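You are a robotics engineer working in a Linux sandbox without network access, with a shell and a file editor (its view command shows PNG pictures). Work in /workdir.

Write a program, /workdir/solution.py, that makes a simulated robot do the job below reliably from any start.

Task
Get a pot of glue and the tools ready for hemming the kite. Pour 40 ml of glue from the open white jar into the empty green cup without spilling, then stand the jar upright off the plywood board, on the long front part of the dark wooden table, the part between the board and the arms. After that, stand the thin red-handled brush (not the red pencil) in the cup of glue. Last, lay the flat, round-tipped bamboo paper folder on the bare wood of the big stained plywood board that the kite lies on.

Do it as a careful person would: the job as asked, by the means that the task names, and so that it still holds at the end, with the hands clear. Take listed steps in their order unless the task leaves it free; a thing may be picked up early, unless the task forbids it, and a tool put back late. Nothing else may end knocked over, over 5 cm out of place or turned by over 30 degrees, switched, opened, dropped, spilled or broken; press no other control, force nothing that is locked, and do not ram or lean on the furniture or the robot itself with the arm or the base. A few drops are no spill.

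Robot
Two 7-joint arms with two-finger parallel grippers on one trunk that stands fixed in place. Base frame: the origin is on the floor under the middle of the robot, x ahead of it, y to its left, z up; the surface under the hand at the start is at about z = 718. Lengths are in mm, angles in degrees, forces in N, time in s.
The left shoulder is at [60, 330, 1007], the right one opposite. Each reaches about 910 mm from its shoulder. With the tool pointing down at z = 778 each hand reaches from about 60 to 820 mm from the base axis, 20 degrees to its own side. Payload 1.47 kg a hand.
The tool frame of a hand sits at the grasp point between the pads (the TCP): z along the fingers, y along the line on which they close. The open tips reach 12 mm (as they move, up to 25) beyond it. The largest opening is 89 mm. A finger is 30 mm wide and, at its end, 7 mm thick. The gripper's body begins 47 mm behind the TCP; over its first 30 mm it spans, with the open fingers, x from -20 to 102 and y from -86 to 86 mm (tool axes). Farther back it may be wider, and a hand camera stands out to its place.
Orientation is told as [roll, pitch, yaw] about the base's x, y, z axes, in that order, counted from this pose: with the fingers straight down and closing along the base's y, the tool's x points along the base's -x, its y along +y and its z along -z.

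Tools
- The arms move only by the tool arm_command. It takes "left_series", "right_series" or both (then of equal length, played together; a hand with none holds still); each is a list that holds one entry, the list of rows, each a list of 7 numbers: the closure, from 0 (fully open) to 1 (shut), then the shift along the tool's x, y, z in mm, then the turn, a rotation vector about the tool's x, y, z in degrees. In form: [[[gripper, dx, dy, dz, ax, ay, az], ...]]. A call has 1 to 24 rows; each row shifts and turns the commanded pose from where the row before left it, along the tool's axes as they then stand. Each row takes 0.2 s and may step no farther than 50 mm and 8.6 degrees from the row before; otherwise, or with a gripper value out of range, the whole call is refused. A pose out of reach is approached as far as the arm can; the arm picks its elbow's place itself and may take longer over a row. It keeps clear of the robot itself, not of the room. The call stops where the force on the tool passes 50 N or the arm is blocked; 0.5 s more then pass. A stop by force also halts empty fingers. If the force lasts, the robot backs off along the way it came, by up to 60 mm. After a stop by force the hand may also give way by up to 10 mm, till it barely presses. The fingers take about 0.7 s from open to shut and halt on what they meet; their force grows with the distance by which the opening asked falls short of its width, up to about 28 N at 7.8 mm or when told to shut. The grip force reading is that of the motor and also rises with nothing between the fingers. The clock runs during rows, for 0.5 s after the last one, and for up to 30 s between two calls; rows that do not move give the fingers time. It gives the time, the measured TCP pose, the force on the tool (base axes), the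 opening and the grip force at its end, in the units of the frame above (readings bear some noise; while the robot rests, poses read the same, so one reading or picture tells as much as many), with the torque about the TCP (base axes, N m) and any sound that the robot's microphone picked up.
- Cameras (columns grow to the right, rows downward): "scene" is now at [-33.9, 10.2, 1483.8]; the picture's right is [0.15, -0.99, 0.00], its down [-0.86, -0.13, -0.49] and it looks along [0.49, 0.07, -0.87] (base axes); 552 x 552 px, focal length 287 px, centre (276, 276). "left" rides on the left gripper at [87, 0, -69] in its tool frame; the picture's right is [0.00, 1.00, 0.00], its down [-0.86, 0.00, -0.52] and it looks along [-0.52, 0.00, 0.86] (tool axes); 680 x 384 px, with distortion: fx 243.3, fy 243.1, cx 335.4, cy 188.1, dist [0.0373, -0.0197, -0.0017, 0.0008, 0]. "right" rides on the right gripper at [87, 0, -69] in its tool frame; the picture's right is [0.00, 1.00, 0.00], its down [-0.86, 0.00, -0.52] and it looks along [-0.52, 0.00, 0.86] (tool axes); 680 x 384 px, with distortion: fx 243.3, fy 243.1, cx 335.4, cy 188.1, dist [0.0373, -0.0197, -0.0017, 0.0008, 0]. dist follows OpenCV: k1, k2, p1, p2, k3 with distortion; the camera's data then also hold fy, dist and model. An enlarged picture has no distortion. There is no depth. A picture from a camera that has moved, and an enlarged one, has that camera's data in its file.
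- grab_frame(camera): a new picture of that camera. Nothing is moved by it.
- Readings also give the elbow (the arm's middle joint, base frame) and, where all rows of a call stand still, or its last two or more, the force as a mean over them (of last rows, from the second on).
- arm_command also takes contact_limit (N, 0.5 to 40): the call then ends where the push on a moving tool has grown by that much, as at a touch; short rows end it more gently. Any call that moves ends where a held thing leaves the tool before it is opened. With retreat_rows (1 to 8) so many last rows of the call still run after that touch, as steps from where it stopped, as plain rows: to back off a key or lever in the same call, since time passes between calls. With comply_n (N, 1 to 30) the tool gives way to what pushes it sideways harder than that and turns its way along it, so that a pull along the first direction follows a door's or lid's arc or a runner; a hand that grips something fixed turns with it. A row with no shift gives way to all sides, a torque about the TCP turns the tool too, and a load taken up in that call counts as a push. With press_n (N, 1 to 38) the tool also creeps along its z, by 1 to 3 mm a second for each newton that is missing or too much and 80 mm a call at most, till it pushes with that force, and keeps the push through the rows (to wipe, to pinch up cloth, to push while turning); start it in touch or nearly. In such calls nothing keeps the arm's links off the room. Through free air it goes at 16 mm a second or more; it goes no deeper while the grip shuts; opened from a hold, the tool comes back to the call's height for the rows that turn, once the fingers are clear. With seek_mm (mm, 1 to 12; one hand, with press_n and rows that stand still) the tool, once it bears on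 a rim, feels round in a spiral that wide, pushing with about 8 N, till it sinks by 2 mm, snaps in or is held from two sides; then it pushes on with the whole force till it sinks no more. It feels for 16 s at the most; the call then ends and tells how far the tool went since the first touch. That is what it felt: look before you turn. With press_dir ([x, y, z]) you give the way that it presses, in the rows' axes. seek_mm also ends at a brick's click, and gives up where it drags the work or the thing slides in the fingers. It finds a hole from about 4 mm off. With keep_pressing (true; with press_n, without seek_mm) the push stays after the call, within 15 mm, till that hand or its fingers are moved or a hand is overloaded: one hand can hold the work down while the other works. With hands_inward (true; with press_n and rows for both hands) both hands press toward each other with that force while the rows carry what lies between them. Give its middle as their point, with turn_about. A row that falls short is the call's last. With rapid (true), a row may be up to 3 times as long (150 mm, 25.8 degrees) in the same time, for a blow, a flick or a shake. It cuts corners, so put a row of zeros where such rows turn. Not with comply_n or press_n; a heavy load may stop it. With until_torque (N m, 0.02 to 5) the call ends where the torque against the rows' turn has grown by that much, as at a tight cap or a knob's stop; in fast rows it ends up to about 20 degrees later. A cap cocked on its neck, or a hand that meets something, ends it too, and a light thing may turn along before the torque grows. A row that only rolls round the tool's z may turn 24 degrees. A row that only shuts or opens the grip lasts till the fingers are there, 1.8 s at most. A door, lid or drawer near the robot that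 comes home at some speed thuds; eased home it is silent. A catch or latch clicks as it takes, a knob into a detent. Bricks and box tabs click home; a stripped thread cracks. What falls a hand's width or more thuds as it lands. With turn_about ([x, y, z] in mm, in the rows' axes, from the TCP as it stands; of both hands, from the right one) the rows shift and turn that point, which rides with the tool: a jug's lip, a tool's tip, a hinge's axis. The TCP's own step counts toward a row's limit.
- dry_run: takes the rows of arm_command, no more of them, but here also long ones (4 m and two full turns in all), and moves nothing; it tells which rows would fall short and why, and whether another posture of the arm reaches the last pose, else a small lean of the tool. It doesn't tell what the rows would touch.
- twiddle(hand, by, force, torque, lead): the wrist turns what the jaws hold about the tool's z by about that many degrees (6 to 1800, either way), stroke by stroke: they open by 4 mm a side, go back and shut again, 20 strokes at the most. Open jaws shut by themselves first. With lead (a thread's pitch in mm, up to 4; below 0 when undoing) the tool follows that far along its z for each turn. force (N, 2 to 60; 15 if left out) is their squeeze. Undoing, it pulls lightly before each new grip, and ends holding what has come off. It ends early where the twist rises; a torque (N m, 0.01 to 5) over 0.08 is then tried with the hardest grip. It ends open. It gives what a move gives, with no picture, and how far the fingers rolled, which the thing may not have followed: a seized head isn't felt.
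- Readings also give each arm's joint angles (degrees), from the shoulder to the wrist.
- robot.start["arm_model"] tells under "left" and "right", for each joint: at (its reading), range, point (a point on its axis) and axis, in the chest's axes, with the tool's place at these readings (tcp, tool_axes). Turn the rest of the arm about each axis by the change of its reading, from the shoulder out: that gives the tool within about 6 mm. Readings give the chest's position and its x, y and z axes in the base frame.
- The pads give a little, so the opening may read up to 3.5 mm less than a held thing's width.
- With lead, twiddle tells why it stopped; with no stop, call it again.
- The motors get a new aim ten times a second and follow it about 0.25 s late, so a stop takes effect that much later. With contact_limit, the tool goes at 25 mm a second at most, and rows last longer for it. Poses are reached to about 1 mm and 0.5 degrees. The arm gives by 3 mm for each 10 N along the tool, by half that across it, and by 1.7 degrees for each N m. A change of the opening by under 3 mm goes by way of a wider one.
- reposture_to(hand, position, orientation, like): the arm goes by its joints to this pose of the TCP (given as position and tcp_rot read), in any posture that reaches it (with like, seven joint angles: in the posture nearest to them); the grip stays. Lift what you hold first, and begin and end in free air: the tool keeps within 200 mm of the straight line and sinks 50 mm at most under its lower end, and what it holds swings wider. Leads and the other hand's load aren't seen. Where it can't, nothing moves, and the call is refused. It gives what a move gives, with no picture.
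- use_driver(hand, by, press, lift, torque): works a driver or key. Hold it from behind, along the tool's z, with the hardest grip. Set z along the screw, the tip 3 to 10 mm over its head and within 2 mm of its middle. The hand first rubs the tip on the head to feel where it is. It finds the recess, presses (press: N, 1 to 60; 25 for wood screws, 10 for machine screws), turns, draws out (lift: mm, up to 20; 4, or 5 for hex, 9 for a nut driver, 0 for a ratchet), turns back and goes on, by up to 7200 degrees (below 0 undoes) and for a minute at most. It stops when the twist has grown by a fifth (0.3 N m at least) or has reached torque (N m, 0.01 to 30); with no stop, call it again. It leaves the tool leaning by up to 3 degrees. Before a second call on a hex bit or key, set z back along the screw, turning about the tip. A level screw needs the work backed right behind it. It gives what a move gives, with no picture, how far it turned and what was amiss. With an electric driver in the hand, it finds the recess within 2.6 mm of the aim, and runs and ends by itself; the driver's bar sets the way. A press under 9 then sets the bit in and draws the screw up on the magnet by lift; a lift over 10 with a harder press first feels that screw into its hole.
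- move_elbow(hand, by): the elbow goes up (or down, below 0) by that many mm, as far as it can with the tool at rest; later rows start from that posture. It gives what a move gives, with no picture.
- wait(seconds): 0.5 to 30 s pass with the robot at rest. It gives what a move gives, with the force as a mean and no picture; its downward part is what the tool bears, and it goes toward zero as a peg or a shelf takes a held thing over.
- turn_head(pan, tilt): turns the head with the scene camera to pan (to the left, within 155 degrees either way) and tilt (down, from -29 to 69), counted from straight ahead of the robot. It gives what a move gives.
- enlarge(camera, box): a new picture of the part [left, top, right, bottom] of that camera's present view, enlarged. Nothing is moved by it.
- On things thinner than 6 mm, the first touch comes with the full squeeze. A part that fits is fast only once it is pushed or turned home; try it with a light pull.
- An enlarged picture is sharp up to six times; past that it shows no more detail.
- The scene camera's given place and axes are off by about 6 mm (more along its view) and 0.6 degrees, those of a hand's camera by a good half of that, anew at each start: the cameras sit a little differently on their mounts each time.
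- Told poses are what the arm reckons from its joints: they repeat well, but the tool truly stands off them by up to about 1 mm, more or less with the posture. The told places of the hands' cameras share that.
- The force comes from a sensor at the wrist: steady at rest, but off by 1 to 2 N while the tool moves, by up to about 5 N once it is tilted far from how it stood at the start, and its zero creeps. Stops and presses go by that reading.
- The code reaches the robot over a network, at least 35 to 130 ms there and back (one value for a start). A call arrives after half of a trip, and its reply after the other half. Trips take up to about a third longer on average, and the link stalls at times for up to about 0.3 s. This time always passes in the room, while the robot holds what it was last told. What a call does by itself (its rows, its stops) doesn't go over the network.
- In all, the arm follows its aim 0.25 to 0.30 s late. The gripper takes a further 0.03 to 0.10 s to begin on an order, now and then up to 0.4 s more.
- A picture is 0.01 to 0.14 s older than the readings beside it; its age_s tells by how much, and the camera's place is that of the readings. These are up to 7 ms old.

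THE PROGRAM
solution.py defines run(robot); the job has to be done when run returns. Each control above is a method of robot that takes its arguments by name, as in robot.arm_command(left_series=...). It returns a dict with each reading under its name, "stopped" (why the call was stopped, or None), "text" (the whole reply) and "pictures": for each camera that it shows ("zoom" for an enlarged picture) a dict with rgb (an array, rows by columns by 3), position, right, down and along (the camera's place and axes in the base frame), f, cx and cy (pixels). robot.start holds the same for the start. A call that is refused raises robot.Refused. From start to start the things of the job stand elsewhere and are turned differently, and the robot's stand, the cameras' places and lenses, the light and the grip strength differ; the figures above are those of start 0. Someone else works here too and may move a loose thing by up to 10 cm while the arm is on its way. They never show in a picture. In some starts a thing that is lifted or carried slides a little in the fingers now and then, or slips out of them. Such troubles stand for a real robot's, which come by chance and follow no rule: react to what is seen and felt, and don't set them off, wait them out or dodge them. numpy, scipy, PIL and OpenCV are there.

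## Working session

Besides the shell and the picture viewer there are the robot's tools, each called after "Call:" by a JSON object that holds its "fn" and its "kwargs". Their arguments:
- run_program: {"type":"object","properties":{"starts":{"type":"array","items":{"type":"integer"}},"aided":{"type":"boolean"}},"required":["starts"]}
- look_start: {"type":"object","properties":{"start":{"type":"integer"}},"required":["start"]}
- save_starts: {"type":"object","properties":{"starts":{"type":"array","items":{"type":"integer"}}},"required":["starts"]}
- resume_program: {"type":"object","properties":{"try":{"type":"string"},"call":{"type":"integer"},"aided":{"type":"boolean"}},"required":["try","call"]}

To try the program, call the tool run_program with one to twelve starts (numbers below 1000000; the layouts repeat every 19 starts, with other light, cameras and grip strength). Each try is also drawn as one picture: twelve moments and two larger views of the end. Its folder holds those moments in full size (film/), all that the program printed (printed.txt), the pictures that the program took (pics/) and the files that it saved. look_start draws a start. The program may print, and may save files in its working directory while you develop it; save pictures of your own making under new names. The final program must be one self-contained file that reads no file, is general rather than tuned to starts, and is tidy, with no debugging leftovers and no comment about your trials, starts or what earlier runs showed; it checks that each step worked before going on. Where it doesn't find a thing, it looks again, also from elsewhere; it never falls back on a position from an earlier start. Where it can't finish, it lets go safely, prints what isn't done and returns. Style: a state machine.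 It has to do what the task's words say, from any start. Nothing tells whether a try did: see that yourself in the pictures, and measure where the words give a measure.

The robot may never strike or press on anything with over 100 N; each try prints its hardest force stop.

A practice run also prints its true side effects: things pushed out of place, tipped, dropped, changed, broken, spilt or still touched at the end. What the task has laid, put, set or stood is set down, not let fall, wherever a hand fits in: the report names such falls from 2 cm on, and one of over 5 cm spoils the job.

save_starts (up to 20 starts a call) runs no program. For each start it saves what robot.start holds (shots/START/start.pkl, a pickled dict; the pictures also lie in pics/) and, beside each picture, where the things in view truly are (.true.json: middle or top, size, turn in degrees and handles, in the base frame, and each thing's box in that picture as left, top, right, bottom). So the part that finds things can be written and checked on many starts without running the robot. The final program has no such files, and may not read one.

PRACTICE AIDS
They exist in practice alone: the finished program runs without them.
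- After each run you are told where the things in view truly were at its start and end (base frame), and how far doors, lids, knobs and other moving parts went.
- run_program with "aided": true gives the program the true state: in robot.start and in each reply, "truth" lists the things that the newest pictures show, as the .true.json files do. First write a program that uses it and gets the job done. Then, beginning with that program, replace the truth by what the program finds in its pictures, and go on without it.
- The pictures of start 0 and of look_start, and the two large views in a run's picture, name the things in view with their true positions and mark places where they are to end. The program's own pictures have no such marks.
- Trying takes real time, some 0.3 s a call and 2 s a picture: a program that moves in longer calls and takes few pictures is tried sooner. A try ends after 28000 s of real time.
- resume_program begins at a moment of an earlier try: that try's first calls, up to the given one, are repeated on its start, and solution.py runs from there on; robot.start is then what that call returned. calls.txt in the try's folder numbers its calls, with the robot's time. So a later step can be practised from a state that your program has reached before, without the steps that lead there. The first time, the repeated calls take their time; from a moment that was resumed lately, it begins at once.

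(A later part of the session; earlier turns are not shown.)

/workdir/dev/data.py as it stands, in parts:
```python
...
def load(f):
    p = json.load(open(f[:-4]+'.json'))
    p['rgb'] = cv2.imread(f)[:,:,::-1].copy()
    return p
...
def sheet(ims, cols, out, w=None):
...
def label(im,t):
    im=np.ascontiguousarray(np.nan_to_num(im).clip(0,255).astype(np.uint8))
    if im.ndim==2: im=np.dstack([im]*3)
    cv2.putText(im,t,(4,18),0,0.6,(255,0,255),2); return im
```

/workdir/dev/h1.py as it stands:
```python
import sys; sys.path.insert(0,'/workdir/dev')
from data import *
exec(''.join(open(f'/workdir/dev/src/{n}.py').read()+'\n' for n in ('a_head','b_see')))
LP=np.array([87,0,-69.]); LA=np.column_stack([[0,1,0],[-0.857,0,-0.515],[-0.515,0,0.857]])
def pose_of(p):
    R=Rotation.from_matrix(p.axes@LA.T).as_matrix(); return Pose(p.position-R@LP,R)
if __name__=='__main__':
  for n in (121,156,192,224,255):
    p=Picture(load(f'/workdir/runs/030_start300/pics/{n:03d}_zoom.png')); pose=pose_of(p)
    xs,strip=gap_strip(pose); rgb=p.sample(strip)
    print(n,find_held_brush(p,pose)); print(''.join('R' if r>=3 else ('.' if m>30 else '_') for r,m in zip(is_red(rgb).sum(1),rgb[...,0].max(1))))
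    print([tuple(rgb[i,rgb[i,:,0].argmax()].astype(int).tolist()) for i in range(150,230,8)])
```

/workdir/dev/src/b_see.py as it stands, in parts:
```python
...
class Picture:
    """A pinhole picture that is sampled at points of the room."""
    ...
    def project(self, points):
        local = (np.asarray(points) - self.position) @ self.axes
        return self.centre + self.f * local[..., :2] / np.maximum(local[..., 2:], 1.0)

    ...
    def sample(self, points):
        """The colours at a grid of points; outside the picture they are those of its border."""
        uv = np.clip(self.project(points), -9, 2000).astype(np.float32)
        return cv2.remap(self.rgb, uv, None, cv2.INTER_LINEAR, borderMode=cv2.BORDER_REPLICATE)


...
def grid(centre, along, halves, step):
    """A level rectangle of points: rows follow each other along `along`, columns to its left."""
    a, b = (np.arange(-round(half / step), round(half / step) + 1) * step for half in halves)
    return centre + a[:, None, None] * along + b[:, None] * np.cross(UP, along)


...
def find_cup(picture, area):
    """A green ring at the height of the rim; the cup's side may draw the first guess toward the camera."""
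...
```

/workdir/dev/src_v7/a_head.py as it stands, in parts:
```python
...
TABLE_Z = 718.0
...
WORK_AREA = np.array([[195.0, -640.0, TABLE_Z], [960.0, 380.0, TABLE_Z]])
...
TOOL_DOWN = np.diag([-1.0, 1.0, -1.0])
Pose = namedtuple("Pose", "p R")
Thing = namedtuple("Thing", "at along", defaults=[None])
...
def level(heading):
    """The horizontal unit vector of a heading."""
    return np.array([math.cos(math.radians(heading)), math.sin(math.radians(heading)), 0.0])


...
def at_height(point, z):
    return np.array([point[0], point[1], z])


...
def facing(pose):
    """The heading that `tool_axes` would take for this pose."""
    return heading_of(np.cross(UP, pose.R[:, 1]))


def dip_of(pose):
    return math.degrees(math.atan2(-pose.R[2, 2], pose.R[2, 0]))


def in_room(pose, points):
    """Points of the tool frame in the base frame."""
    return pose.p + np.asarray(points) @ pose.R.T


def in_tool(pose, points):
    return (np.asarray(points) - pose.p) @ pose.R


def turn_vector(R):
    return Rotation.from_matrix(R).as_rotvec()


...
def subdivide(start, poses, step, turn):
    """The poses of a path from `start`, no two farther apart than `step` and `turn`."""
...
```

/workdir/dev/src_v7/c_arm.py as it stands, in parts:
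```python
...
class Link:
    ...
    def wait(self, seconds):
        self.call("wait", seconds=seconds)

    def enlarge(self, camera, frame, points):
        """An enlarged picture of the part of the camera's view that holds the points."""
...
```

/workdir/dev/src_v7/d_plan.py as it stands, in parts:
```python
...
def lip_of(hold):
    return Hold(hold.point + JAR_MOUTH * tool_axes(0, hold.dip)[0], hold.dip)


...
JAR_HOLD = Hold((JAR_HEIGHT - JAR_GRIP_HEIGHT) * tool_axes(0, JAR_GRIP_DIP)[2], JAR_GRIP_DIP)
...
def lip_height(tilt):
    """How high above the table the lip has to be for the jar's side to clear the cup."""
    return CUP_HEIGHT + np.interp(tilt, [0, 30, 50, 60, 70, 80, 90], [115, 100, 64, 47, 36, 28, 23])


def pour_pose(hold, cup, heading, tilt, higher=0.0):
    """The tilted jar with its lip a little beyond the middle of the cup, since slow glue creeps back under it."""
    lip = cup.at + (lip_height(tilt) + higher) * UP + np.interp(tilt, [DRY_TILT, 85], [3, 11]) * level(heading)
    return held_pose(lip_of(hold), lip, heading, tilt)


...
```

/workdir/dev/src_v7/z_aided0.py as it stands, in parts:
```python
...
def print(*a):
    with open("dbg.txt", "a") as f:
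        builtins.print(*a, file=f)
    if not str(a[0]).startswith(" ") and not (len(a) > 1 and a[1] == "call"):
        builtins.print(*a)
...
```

View /tmp/map2.png

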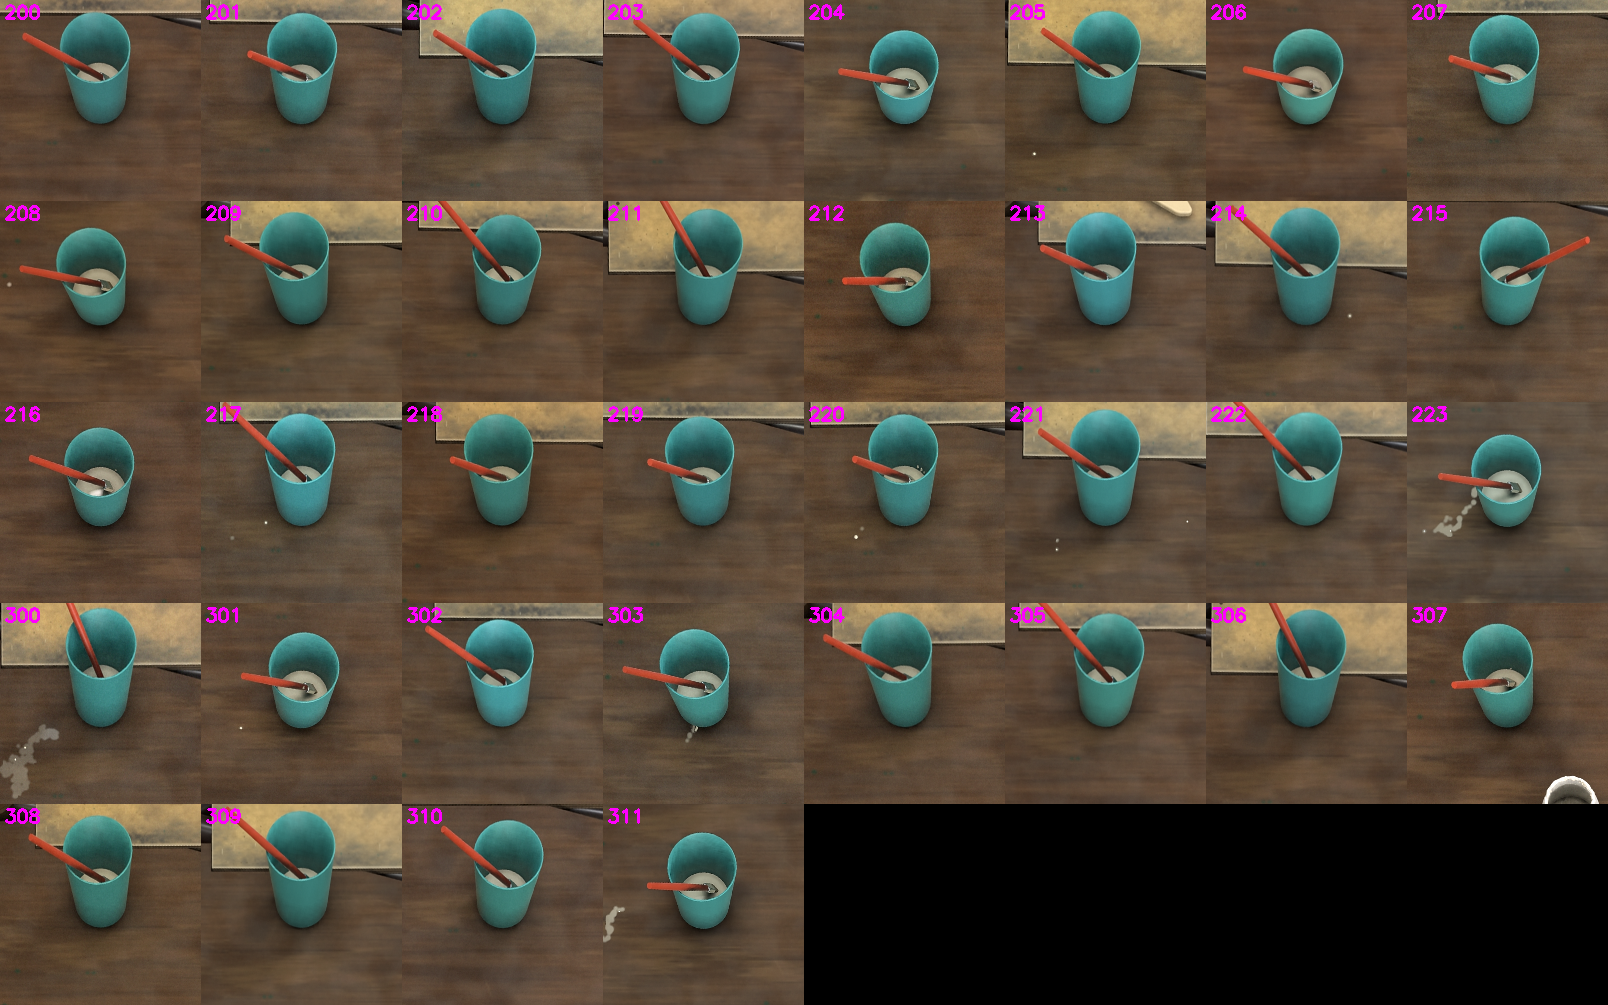

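View /workdir/runs/032_start400/film.png

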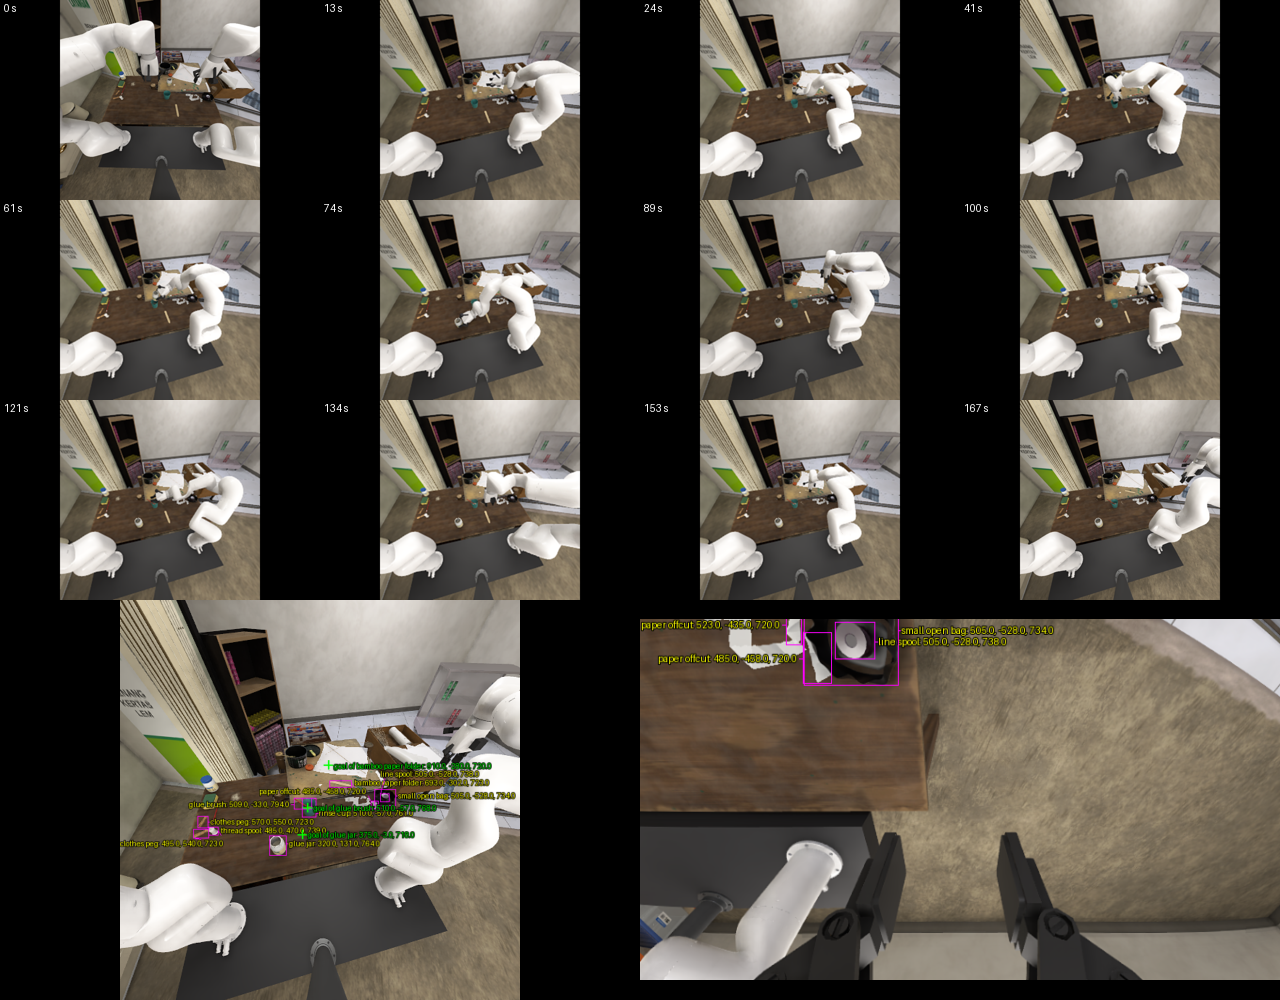

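```bash
cd /workdir; ls runs/032_start400/pics | grep png | sed -n 1,110p | tr '\n' ' '; cat > dev/k3.py <<'EOF'
import sys; sys.path.insert(0,'/workdir/dev')
from h1 import *
d='/workdir/runs/'+sys.argv[1]; a,b=int(sys.argv[2]),int(sys.argv[3])
ims=[]
for f in sorted(glob.glob(d+'/pics/*.png')):
    n=int(os.path.basename(f)[:3])
    if a<=n<=b and 'zoom' in f:
        im=load(f)['rgb']; s=260/max(im.shape[:2]); ims.append(label(cv2.resize(im,None,fx=s,fy=s,interpolation=cv2.INTER_AREA),str(n)))
sheet(ims,6,'/tmp/map.png')
EOF
python3 dev/k3.py 032_start400 10 80
```

```text
000_left.png 000_right.png 000_scene.png 005_scene.png 006_zoom.png 007_zoom.png 008_zoom.png 009_zoom.png 013_zoom.png 017_zoom.png 020_zoom.png 024_zoom.png 027_zoom.png 031_zoom.png 032_zoom.png 034_zoom.png 036_zoom.png 037_zoom.png 038_zoom.png 042_zoom.png 043_zoom.png 045_zoom.png 046_zoom.png 049_zoom.png 050_zoom.png 052_zoom.png 053_zoom.png 055_zoom.png 056_zoom.png 058_zoom.png 059_zoom.png 062_zoom.png 063_zoom.png 065_zoom.png 066_zoom.png 068_zoom.png 069_zoom.png 071_zoom.png 072_zoom.png 074_zoom.png 075_zoom.png 078_zoom.png 079_zoom.png 082_zoom.png 086_zoom.png 090_zoom.png 100_scene.png 101_zoom.png 102_zoom.png 103_zoom.png 104_zoom.png 105_zoom.png 106_zoom.png 110_zoom.png 115_zoom.png 123_zoom.png 128_zoom.png 129_zoom.png 130_zoom.png 133_zoom.png 142_scene.png 143_zoom.png 144_zoom.png 145_zoom.png 146_zoom.png 147_zoom.png 151_zoom.png 155_zoom.png 174_scene.png 175_zoom.png 176_zoom.png 177_zoom.png 178_zoom.png 179_zoom.png 
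```

View /tmp/map.png

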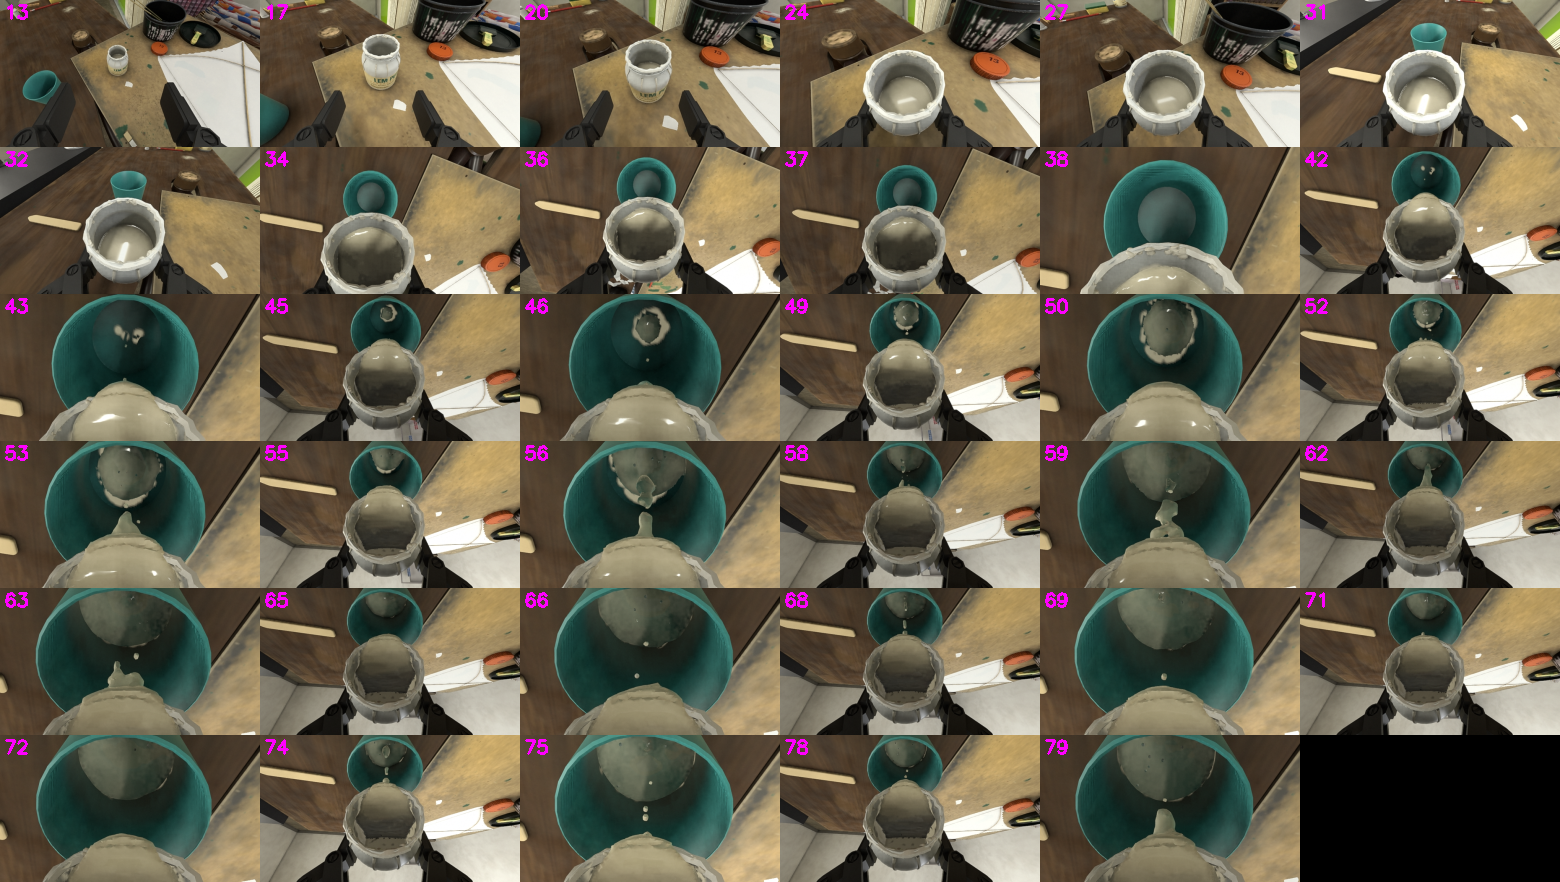

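```bash
cd /workdir; cat > dev/k4.py <<'EOF'
import sys; sys.path.insert(0,'/workdir/dev')
from h1 import *
ims=[]
for name in sys.argv[1:]:
    d='/workdir/runs/'+name
    row=[]
    fs=sorted(glob.glob(d+'/pics/*_scene.png'))[1:]
    fs=[fs[0]]+fs[-3:]
    for f in fs:
        n=int(os.path.basename(f)[:3]); p=Picture(load(d+f'/pics/{n+2:03d}_zoom.png'))
        cup=find_cup(p,WORK_AREA)
        im=p.sample(grid(at_height(cup.at,718)+[20,-50,0],level(0),(75,85),0.45))[::-1,::-1]
        ims.append(label(im*min(2,90/np.median(im[...,0])),d[-3:]+' '+str(n)))
sheet(ims,4,'/tmp/map.png')
EOF
python3 dev/k4.py 032_start400 032_start403 032_start406
```

```text
(no output)
```

View /tmp/map.png

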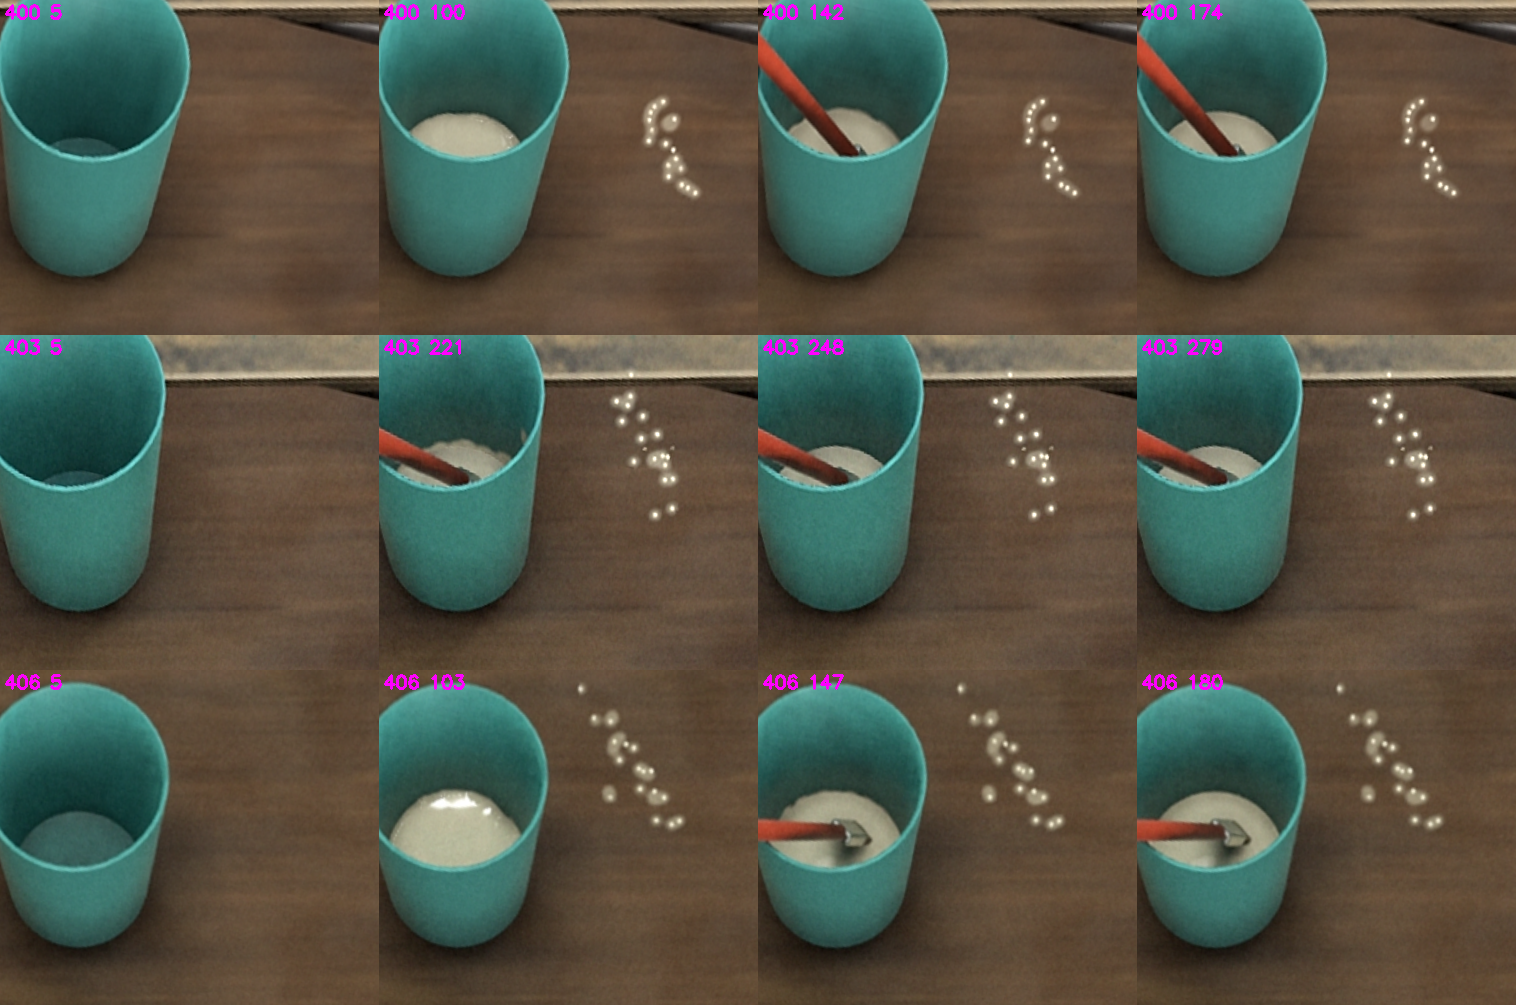

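```bash
cd /workdir; cat runs/032_start400/printed.txt | cut -c1-200; cat dev/src/z_exp8.py; grep -h -o "spil[^;]*" runs/*/printed.txt | sort | uniq -c | sort -rn | head -20
cp solution.py dev/final_v7.py
cat > solution.py <<'EOF'
import numpy as np
def run(robot):
    s = robot.grab_frame(camera="scene")["pictures"]["scene"]
    A = np.column_stack([s["right"], s["down"], s["along"]])
    l = (np.array([520, -110, 750.]) - s["position"]) @ A
    u, v = s["cx"] + s["f"] * l[0] / l[2], s["cy"] + s["f"] * l[1] / l[2]
    r = robot.enlarge(camera="scene", box=[int(u-45), int(v-50), int(u+45), int(v+40)])
    print(r["time"])
EOF
```

```text
All done; the level of the glue in the cup reads 41 ml.
def peek(self, tag):
    lip = in_room(self.arm.pose, lip_of(self.hold).point)
    self.head.look(lip + np.array(list(product((-60, 60), (-60, 60), (-110, 20)))))
    LOG[-1]["tag"] = tag
_right = Job.right_jar
def right_jar(self):
    if not self.done["glue"]:
        return _right(self)
    peek(self, "tilted")
    w = Link.wait
    Link.wait = lambda *a: None
    _right(self)
    Link.wait = w
    peek(self, "0")
    for s in (1.5, 2.5, 4):
        self.link.wait(s)
        peek(self, f"+{s}")
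Job.right_jar = right_jar
_survey = Job.survey
def survey(self):
    if self.done["jar"]:
        self.arm.park()
        self.link.wait(10)
        c = self.things["cup"].at
        self.head.look(corners(square_around(c + [-50, 90, 0], 150), 0))
        LOG[-1]["tag"] = "table"
        json.dump(LOG, open("log.json", "w"))
        return State.DONE
    return _survey(self)
Job.survey = survey
```

Call:
{"fn": "resume_program", "kwargs": {"try": "032_start400", "call": 70}}

```text
start 400: the program crashed; ended at 53 s after 2 calls; force stops 0; side effects: glue jar tipped; glue jar is still touched; picture: runs/033_start400/film.png
truly, at the start (base frame, mm): glue jar middle [721.0, -94.0, 766.0], turned -94.0 degrees; rinse cup middle [510.0, -57.0, 761.0], turned 20.0 degrees; bench front leaf top [375.0, -3.0, 718.0], turned -90.0 degrees; glue brush middle [627.0, -349.0, 723.0], turned 93.0 degrees; bamboo paper folder middle [341.0, -164.0, 721.0], turned -176.0 degrees; plywood work board top [910.0, -280.0, 720.0], turned -90.0 degrees; paper offcut middle [490.0, -387.0, 720.0], its own corners [[468.0, -348.0, 718.0], [478.0, -400.0, 722.0], [507.0, -430.0, 718.0], [499.0, -326.0, 718.0]], 100% lying open; paper offcut middle [522.0, -353.0, 719.0], its own corners [[500.0, -323.0, 718.0], [469.0, -346.0, 718.0], [558.0, -386.0, 718.0], [555.0, -353.0, 718.0]], 100% lying open; paper offcut middle [552.0, -320.0, 719.0], its own corners [[532.0, -307.0, 723.0], [535.0, -344.0, 719.0], [567.0, -355.0, 718.0], [568.0, -296.0, 718.0]], 100% lying open; paper offcut middle [485.0, -458.0, 720.0], its own corners [[449.0, -444.0, 718.0], [460.0, -470.0, 718.0], [494.0, -473.0, 721.0], [518.0, -445.0, 718.0]], 100% lying open
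truly, at the end (base frame, mm): glue jar middle [520.0, -91.0, 851.0], turned 22.0 degrees; rinse cup middle [510.0, -57.0, 761.0], turned 20.0 degrees; bench front leaf top [375.0, -3.0, 718.0], turned -90.0 degrees; glue brush middle [627.0, -349.0, 723.0], turned 93.0 degrees; bamboo paper folder middle [341.0, -164.0, 721.0], turned -176.0 degrees; plywood work board top [910.0, -280.0, 720.0], turned -90.0 degrees; paper scrap middle [713.0, -167.0, 721.0], its own corners [[700.0, -163.0, 720.0], [715.0, -180.0, 720.0], [724.0, -174.0, 720.0], [712.0, -153.0, 720.0]], 100% lying open; paper offcut middle [552.0, -320.0, 719.0], its own corners [[532.0, -307.0, 723.0], [535.0, -344.0, 719.0], [567.0, -355.0, 718.0], [568.0, -296.0, 718.0]], 100% lying open; paper offcut middle [522.0, -353.0, 719.0], its own corners [[500.0, -323.0, 718.0], [469.0, -346.0, 718.0], [558.0, -386.0, 718.0], [555.0, -353.0, 718.0]], 100% lying open; paper offcut middle [490.0, -387.0, 720.0], its own corners [[468.0, -348.0, 718.0], [478.0, -400.0, 722.0], [507.0, -430.0, 718.0], [499.0, -326.0, 718.0]], 100% lying open; paper offcut middle [547.0, -414.0, 720.0], its own corners [[542.0, -389.0, 718.0], [533.0, -430.0, 718.0], [558.0, -423.0, 720.0], [559.0, -403.0, 718.0]], 100% lying open; paper offcut middle [523.0, -435.0, 720.0], its own corners [[502.0, -427.0, 719.0], [507.0, -437.0, 719.0], [545.0, -450.0, 718.0], [531.0, -428.0, 718.0]], 100% lying open; paper offcut middle [485.0, -458.0, 720.0], its own corners [[449.0, -444.0, 718.0], [460.0, -470.0, 718.0], [494.0, -473.0, 721.0], [518.0, -445.0, 718.0]], 100% lying open; clothes peg middle [495.0, 540.0, 723.0], turned -70.0 degrees; glue jar cap middle [903.0, -123.0, 727.0], turned -90.0 degrees; thread spool middle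 [485.0, 470.0, 739.0], turned -90.0 degrees
Traceback (most recent call last):
  File "solution.py", line 8, in run
    print(r["time"])
          ~^^^^^^^^
KeyError: 'time'
```

```bash
cd /workdir; sed -i '/print(r/d' solution.py; cp solution.py dev/peek.py; cp dev/final_v7.py solution.py; ls runs/033_start400/pics; cp runs/033_start400/pics/*zoom.png /tmp/map.png
```

```text
080_zoom.json
080_zoom.png
081_scene.json
081_scene.png
082_zoom.json
082_zoom.pngcp: target '/tmp/map.png': Not a directory
```

View /tmp/map.png

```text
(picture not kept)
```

View /workdir/runs/033_start400/pics/082_zoom.png

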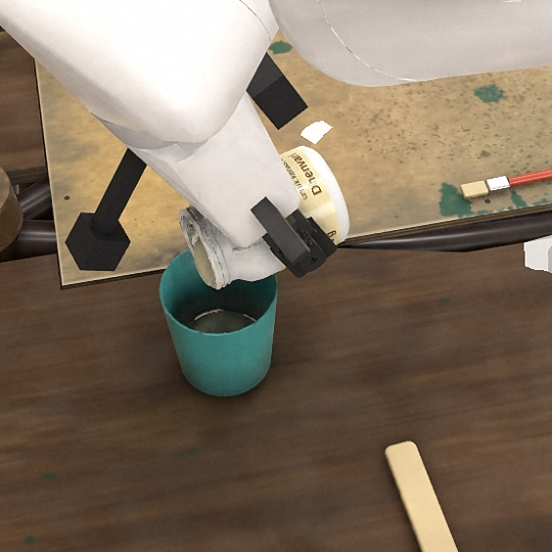

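```bash
cd /workdir; cp dev/peek.py solution.py
```

```text
(no output)
```

Call:
{"fn": "resume_program", "kwargs": {"try": "032_start400", "call": 71}}

```text
start 400: the program ran to its end; ended at 56 s after 2 calls; force stops 0; side effects: glue jar tipped; glue jar is still touched; picture: runs/034_start400/film.png
truly, at the start (base frame, mm): glue jar middle [721.0, -94.0, 766.0], turned -94.0 degrees; rinse cup middle [510.0, -57.0, 761.0], turned 20.0 degrees; bench front leaf top [375.0, -3.0, 718.0], turned -90.0 degrees; glue brush middle [627.0, -349.0, 723.0], turned 93.0 degrees; bamboo paper folder middle [341.0, -164.0, 721.0], turned -176.0 degrees; plywood work board top [910.0, -280.0, 720.0], turned -90.0 degrees; paper offcut middle [490.0, -387.0, 720.0], its own corners [[468.0, -348.0, 718.0], [478.0, -400.0, 722.0], [507.0, -430.0, 718.0], [499.0, -326.0, 718.0]], 100% lying open; paper offcut middle [522.0, -353.0, 719.0], its own corners [[500.0, -323.0, 718.0], [469.0, -346.0, 718.0], [558.0, -386.0, 718.0], [555.0, -353.0, 718.0]], 100% lying open; paper offcut middle [552.0, -320.0, 719.0], its own corners [[532.0, -307.0, 723.0], [535.0, -344.0, 719.0], [567.0, -355.0, 718.0], [568.0, -296.0, 718.0]], 100% lying open; paper offcut middle [485.0, -458.0, 720.0], its own corners [[449.0, -444.0, 718.0], [460.0, -470.0, 718.0], [494.0, -473.0, 721.0], [518.0, -445.0, 718.0]], 100% lying open
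truly, at the end (base frame, mm): glue jar middle [523.0, -104.0, 847.0], turned -21.0 degrees; rinse cup middle [510.0, -57.0, 761.0], turned 20.0 degrees; bench front leaf top [375.0, -3.0, 718.0], turned -90.0 degrees; glue brush middle [627.0, -349.0, 723.0], turned 93.0 degrees; bamboo paper folder middle [341.0, -164.0, 721.0], turned -176.0 degrees; plywood work board top [910.0, -280.0, 720.0], turned -90.0 degrees; paper scrap middle [713.0, -167.0, 721.0], its own corners [[700.0, -163.0, 720.0], [715.0, -180.0, 720.0], [724.0, -174.0, 720.0], [712.0, -153.0, 720.0]], 100% lying open; paper offcut middle [552.0, -320.0, 719.0], its own corners [[532.0, -307.0, 723.0], [535.0, -344.0, 719.0], [567.0, -355.0, 718.0], [568.0, -296.0, 718.0]], 100% lying open; paper offcut middle [522.0, -353.0, 719.0], its own corners [[500.0, -323.0, 718.0], [469.0, -346.0, 718.0], [558.0, -386.0, 718.0], [555.0, -353.0, 718.0]], 100% lying open; paper offcut middle [490.0, -387.0, 720.0], its own corners [[468.0, -348.0, 718.0], [478.0, -400.0, 722.0], [507.0, -430.0, 718.0], [499.0, -326.0, 718.0]], 100% lying open; paper offcut middle [547.0, -414.0, 720.0], its own corners [[542.0, -389.0, 718.0], [533.0, -430.0, 718.0], [558.0, -423.0, 720.0], [559.0, -403.0, 718.0]], 100% lying open; paper offcut middle [523.0, -435.0, 720.0], its own corners [[502.0, -427.0, 719.0], [507.0, -437.0, 719.0], [545.0, -450.0, 718.0], [531.0, -428.0, 718.0]], 100% lying open; paper offcut middle [485.0, -458.0, 720.0], its own corners [[449.0, -444.0, 718.0], [460.0, -470.0, 718.0], [494.0, -473.0, 721.0], [518.0, -445.0, 718.0]], 100% lying open; clothes peg middle [495.0, 540.0, 723.0], turned -70.0 degrees; glue jar cap middle [903.0, -123.0, 727.0], turned -90.0 degrees; thread spool middle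 [485.0, 470.0, 739.0], turned -90.0 degrees
```

Call:
{"fn": "resume_program", "kwargs": {"try": "032_start400", "call": 73}}

```text
start 400: the program ran to its end; ended at 58 s after 2 calls; force stops 0; side effects: glue jar tipped; glue jar is still touched; picture: runs/035_start400/film.png
truly, at the start (base frame, mm): glue jar middle [721.0, -94.0, 766.0], turned -94.0 degrees; rinse cup middle [510.0, -57.0, 761.0], turned 20.0 degrees; bench front leaf top [375.0, -3.0, 718.0], turned -90.0 degrees; glue brush middle [627.0, -349.0, 723.0], turned 93.0 degrees; bamboo paper folder middle [341.0, -164.0, 721.0], turned -176.0 degrees; plywood work board top [910.0, -280.0, 720.0], turned -90.0 degrees; paper offcut middle [490.0, -387.0, 720.0], its own corners [[468.0, -348.0, 718.0], [478.0, -400.0, 722.0], [507.0, -430.0, 718.0], [499.0, -326.0, 718.0]], 100% lying open; paper offcut middle [522.0, -353.0, 719.0], its own corners [[500.0, -323.0, 718.0], [469.0, -346.0, 718.0], [558.0, -386.0, 718.0], [555.0, -353.0, 718.0]], 100% lying open; paper offcut middle [552.0, -320.0, 719.0], its own corners [[532.0, -307.0, 723.0], [535.0, -344.0, 719.0], [567.0, -355.0, 718.0], [568.0, -296.0, 718.0]], 100% lying open; paper offcut middle [485.0, -458.0, 720.0], its own corners [[449.0, -444.0, 718.0], [460.0, -470.0, 718.0], [494.0, -473.0, 721.0], [518.0, -445.0, 718.0]], 100% lying open
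truly, at the end (base frame, mm): glue jar middle [523.0, -104.0, 847.0], turned -21.0 degrees; rinse cup middle [510.0, -57.0, 761.0], turned 20.0 degrees; bench front leaf top [375.0, -3.0, 718.0], turned -90.0 degrees; glue brush middle [627.0, -349.0, 723.0], turned 93.0 degrees; bamboo paper folder middle [341.0, -164.0, 721.0], turned -176.0 degrees; plywood work board top [910.0, -280.0, 720.0], turned -90.0 degrees; paper scrap middle [713.0, -167.0, 721.0], its own corners [[700.0, -163.0, 720.0], [715.0, -180.0, 720.0], [724.0, -174.0, 720.0], [712.0, -153.0, 720.0]], 100% lying open; paper offcut middle [552.0, -320.0, 719.0], its own corners [[532.0, -307.0, 723.0], [535.0, -344.0, 719.0], [567.0, -355.0, 718.0], [568.0, -296.0, 718.0]], 100% lying open; paper offcut middle [522.0, -353.0, 719.0], its own corners [[500.0, -323.0, 718.0], [469.0, -346.0, 718.0], [558.0, -386.0, 718.0], [555.0, -353.0, 718.0]], 100% lying open; paper offcut middle [490.0, -387.0, 720.0], its own corners [[468.0, -348.0, 718.0], [478.0, -400.0, 722.0], [507.0, -430.0, 718.0], [499.0, -326.0, 718.0]], 100% lying open; paper offcut middle [547.0, -414.0, 720.0], its own corners [[542.0, -389.0, 718.0], [533.0, -430.0, 718.0], [558.0, -423.0, 720.0], [559.0, -403.0, 718.0]], 100% lying open; paper offcut middle [523.0, -435.0, 720.0], its own corners [[502.0, -427.0, 719.0], [507.0, -437.0, 719.0], [545.0, -450.0, 718.0], [531.0, -428.0, 718.0]], 100% lying open; paper offcut middle [485.0, -458.0, 720.0], its own corners [[449.0, -444.0, 718.0], [460.0, -470.0, 718.0], [494.0, -473.0, 721.0], [518.0, -445.0, 718.0]], 100% lying open; clothes peg middle [495.0, 540.0, 723.0], turned -70.0 degrees; glue jar cap middle [903.0, -123.0, 727.0], turned -90.0 degrees; thread spool middle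 [485.0, 470.0, 739.0], turned -90.0 degrees
```

Call:
{"fn": "resume_program", "kwargs": {"try": "032_start400", "call": 75}}

```text
start 400: the program ran to its end; ended at 63 s after 2 calls; force stops 0; side effects: glue jar is still touched; picture: runs/036_start400/film.png
truly, at the start (base frame, mm): glue jar middle [721.0, -94.0, 766.0], turned -94.0 degrees; rinse cup middle [510.0, -57.0, 761.0], turned 20.0 degrees; bench front leaf top [375.0, -3.0, 718.0], turned -90.0 degrees; glue brush middle [627.0, -349.0, 723.0], turned 93.0 degrees; bamboo paper folder middle [341.0, -164.0, 721.0], turned -176.0 degrees; plywood work board top [910.0, -280.0, 720.0], turned -90.0 degrees; paper offcut middle [490.0, -387.0, 720.0], its own corners [[468.0, -348.0, 718.0], [478.0, -400.0, 722.0], [507.0, -430.0, 718.0], [499.0, -326.0, 718.0]], 100% lying open; paper offcut middle [522.0, -353.0, 719.0], its own corners [[500.0, -323.0, 718.0], [469.0, -346.0, 718.0], [558.0, -386.0, 718.0], [555.0, -353.0, 718.0]], 100% lying open; paper offcut middle [552.0, -320.0, 719.0], its own corners [[532.0, -307.0, 723.0], [535.0, -344.0, 719.0], [567.0, -355.0, 718.0], [568.0, -296.0, 718.0]], 100% lying open; paper offcut middle [485.0, -458.0, 720.0], its own corners [[449.0, -444.0, 718.0], [460.0, -470.0, 718.0], [494.0, -473.0, 721.0], [518.0, -445.0, 718.0]], 100% lying open
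truly, at the end (base frame, mm): glue jar middle [515.0, -76.0, 889.0], turned -42.0 degrees; rinse cup middle [510.0, -57.0, 761.0], turned 20.0 degrees; bench front leaf top [375.0, -3.0, 718.0], turned -90.0 degrees; glue brush middle [627.0, -349.0, 723.0], turned 93.0 degrees; bamboo paper folder middle [341.0, -164.0, 721.0], turned -176.0 degrees; plywood work board top [910.0, -280.0, 720.0], turned -90.0 degrees; paper offcut middle [552.0, -320.0, 719.0], its own corners [[532.0, -307.0, 723.0], [535.0, -344.0, 719.0], [567.0, -355.0, 718.0], [568.0, -296.0, 718.0]], 100% lying open; paper offcut middle [522.0, -353.0, 719.0], its own corners [[500.0, -323.0, 718.0], [469.0, -346.0, 718.0], [558.0, -386.0, 718.0], [555.0, -353.0, 718.0]], 100% lying open; paper offcut middle [490.0, -387.0, 720.0], its own corners [[468.0, -348.0, 718.0], [478.0, -400.0, 722.0], [507.0, -430.0, 718.0], [499.0, -326.0, 718.0]], 100% lying open; clothes peg middle [495.0, 540.0, 723.0], turned -70.0 degrees; thread spool middle [485.0, 470.0, 739.0], turned -90.0 degrees; paper offcut middle [485.0, -458.0, 720.0], its own corners [[449.0, -444.0, 718.0], [460.0, -470.0, 718.0], [494.0, -473.0, 721.0], [518.0, -445.0, 718.0]], 100% lying open; clothes peg middle [570.0, 550.0, 723.0], turned -20.0 degrees; glue jar cap middle [903.0, -123.0, 727.0], turned -90.0 degrees
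```

```bash
cd /workdir; cp dev/final_v7.py solution.py; python3 - <<'EOF'
import sys; sys.path.insert(0,'/workdir/dev')
from data import *
ims=[label(load(sorted(glob.glob(d+'/pics/*zoom.png'))[-1])['rgb'],d[-12:]) for d in sorted(glob.glob('/workdir/runs/03[456]_*'))]
sheet(ims,3,'/tmp/map.png')
EOF
```

```text
(no output)
```

View /tmp/map.png

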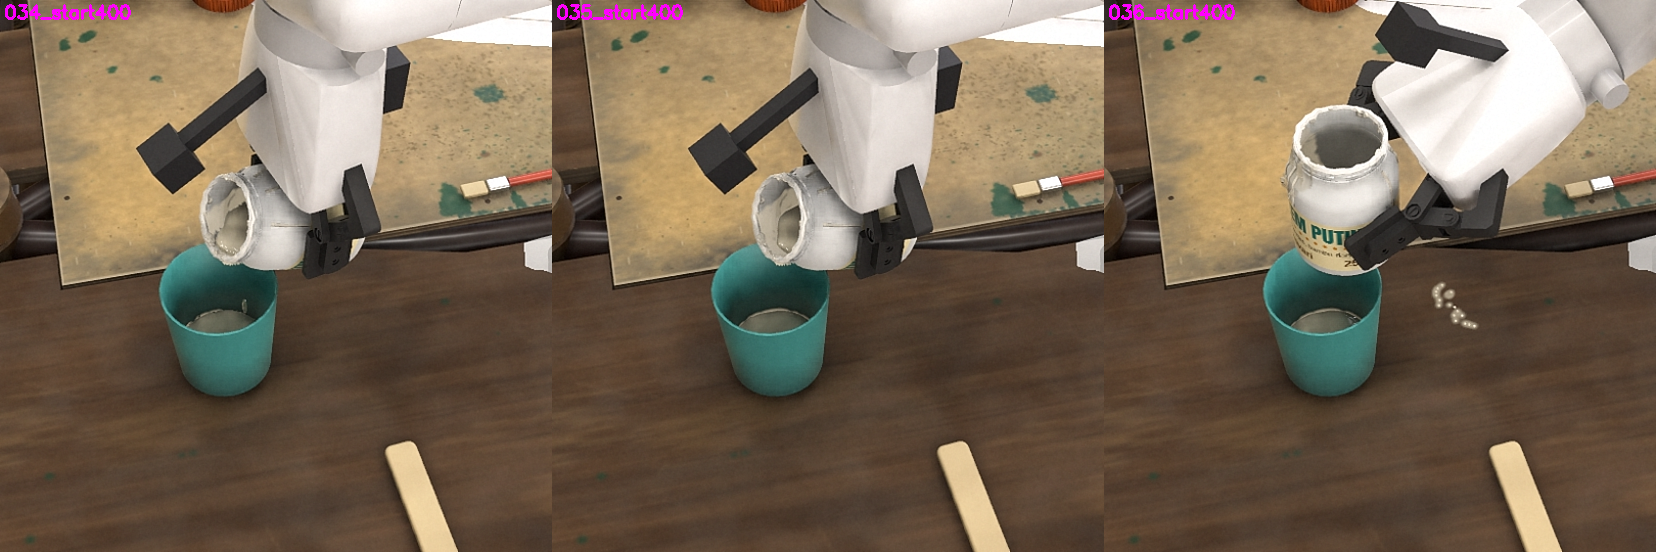

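```bash
cd /workdir; cat > dev/mkr.sh <<'EOF'
#!/bin/bash
# scratch: righting move from a resumed moment; $1 = list of ease-in fractions
cd /workdir; cat dev/src/a_head.py dev/src/b_see.py dev/src/c_arm.py dev/src/d_plan.py > solution.py
cat >> solution.py <<PY

EASE = $1
def run(robot):
    s = robot.start
    pose = Pose(np.array(s["right_position"], float), Rotation.from_euler("xyz", s["right_tcp_rot"], degrees=True).as_matrix() @ TOOL_DOWN)
    robot.enlarge(camera="right", box=[200, 0, 400, 120])
    hold = JAR_HOLD
    tilt = dip_of(pose) - hold.dip
    lip = in_room(pose, lip_of(hold).point)
    higher = max(0.0, lip[2] - TABLE_Z - lip_height(tilt))
    spot = Thing(at_height(lip, TABLE_Z))
    path = subdivide(pose, [pour_pose(hold, spot, facing(pose), back, max(higher, 15 * (back < 60))) for back in (80, 62, 50, 30, 0) if back < tilt - 2], 25, 5)
    spin = turn_vector(pose.R.T @ path[0].R)
    path = [Pose(pose.p + k * (path[0].p - pose.p), pose.R @ Rotation.from_rotvec(spin * k).as_matrix()) for k in EASE] + path
    rows, last = [], pose
    for p in path:
        rows.append([1.0, *in_tool(last, p.p).tolist(), *np.degrees(turn_vector(last.R.T @ p.R)).tolist()]); last = p
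    print(np.round(rows[:4], 1).tolist())
    robot.arm_command(right_series=[rows])
    robot.wait(seconds=1.5)
    s = robot.grab_frame(camera="scene")["pictures"]["scene"]
    u, v = Picture(s).project(at_height(lip, 750) - 50 * level(facing(pose)))
    robot.enlarge(camera="scene", box=[int(u-45), int(v-50), int(u+45), int(v+40)])
PY
EOF
chmod +x dev/mkr.sh; dev/mkr.sh "[]"; grep -n "wait" runs/032_start403/calls.txt runs/032_start406/calls.txt
```

```text
runs/032_start403/calls.txt:67:67 84.2 s wait
runs/032_start403/calls.txt:144:144 154.1 s wait
runs/032_start403/calls.txt:147:147 159.6 s wait
runs/032_start406/calls.txt:75:75 59.0 s wait
runs/032_start406/calls.txt:78:78 64.3 s wait
```

Call:
{"fn": "resume_program", "kwargs": {"try": "032_start400", "call": 72}}

```text
start 400: the program ran to its end; ended at 63 s after 5 calls; force stops 0; side effects: glue jar is still touched; picture: runs/037_start400/film.png
truly, at the start (base frame, mm): glue jar middle [721.0, -94.0, 766.0], turned -94.0 degrees; rinse cup middle [510.0, -57.0, 761.0], turned 20.0 degrees; bench front leaf top [375.0, -3.0, 718.0], turned -90.0 degrees; glue brush middle [627.0, -349.0, 723.0], turned 93.0 degrees; bamboo paper folder middle [341.0, -164.0, 721.0], turned -176.0 degrees; plywood work board top [910.0, -280.0, 720.0], turned -90.0 degrees; paper offcut middle [490.0, -387.0, 720.0], its own corners [[468.0, -348.0, 718.0], [478.0, -400.0, 722.0], [507.0, -430.0, 718.0], [499.0, -326.0, 718.0]], 100% lying open; paper offcut middle [522.0, -353.0, 719.0], its own corners [[500.0, -323.0, 718.0], [469.0, -346.0, 718.0], [558.0, -386.0, 718.0], [555.0, -353.0, 718.0]], 100% lying open; paper offcut middle [552.0, -320.0, 719.0], its own corners [[532.0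, -307.0, 723.0], [535.0, -344.0, 719.0], [567.0, -355.0, 718.0], [568.0, -296.0, 718.0]], 100% lying open; paper offcut middle [485.0, -458.0, 720.0], its own corners [[449.0, -444.0, 718.0], [460.0, -470.0, 718.0], [494.0, -473.0, 721.0], [518.0, -445.0, 718.0]], 100% lying open
truly, at the end (base frame, mm): glue jar middle [516.0, -76.0, 888.0], turned -42.0 degrees; rinse cup middle [510.0, -57.0, 761.0], turned 20.0 degrees; bench front leaf top [375.0, -3.0, 718.0], turned -90.0 degrees; glue brush middle [627.0, -349.0, 723.0], turned 93.0 degrees; bamboo paper folder middle [341.0, -164.0, 721.0], turned -176.0 degrees; plywood work board top [910.0, -280.0, 720.0], turned -90.0 degrees; paper offcut middle [552.0, -320.0, 719.0], its own corners [[532.0, -307.0, 723.0], [535.0, -344.0, 719.0], [567.0, -355.0, 718.0], [568.0, -296.0, 718.0]], 100% lying open; paper offcut middle [522.0, -353.0, 719.0], its own corners [[500.0, -323.0, 718.0], [469.0, -346.0, 718.0], [558.0, -386.0, 718.0], [555.0, -353.0, 718.0]], 100% lying open; paper offcut middle [490.0, -387.0, 720.0], its own corners [[468.0, -348.0, 718.0], [478.0, -400.0, 722.0], [507.0, -430.0, 718.0], [499.0, -326.0, 718.0]], 100% lying open; clothes peg middle [495.0, 540.0, 723.0], turned -70.0 degrees; thread spool middle [485.0, 470.0, 739.0], turned -90.0 degrees; paper offcut middle [485.0, -458.0, 720.0], its own corners [[449.0, -444.0, 718.0], [460.0, -470.0, 718.0], [494.0, -473.0, 721.0], [518.0, -445.0, 718.0]], 100% lying open; glue jar cap middle [903.0, -123.0, 727.0], turned -90.0 degrees; clothes peg middle [570.0, 550.0, 723.0], turned -20.0 degrees
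[[1.0, 2.3, -0.0, -7.0, -0.1, 4.0, -0.0], [1.0, 2.7, -0.0, -6.8, -0.1, 4.0, -0.0], [1.0, 3.2, -0.0, -6.6, -0.1, 4.0, -0.0], [1.0, 3.2, 0.0, -3.2, -0.0, 5.0, -0.0]]
```

```bash
cd /workdir; dev/mkr.sh "[0.05, 0.15, 0.3, 0.55]"
```

```text
(no output)
```

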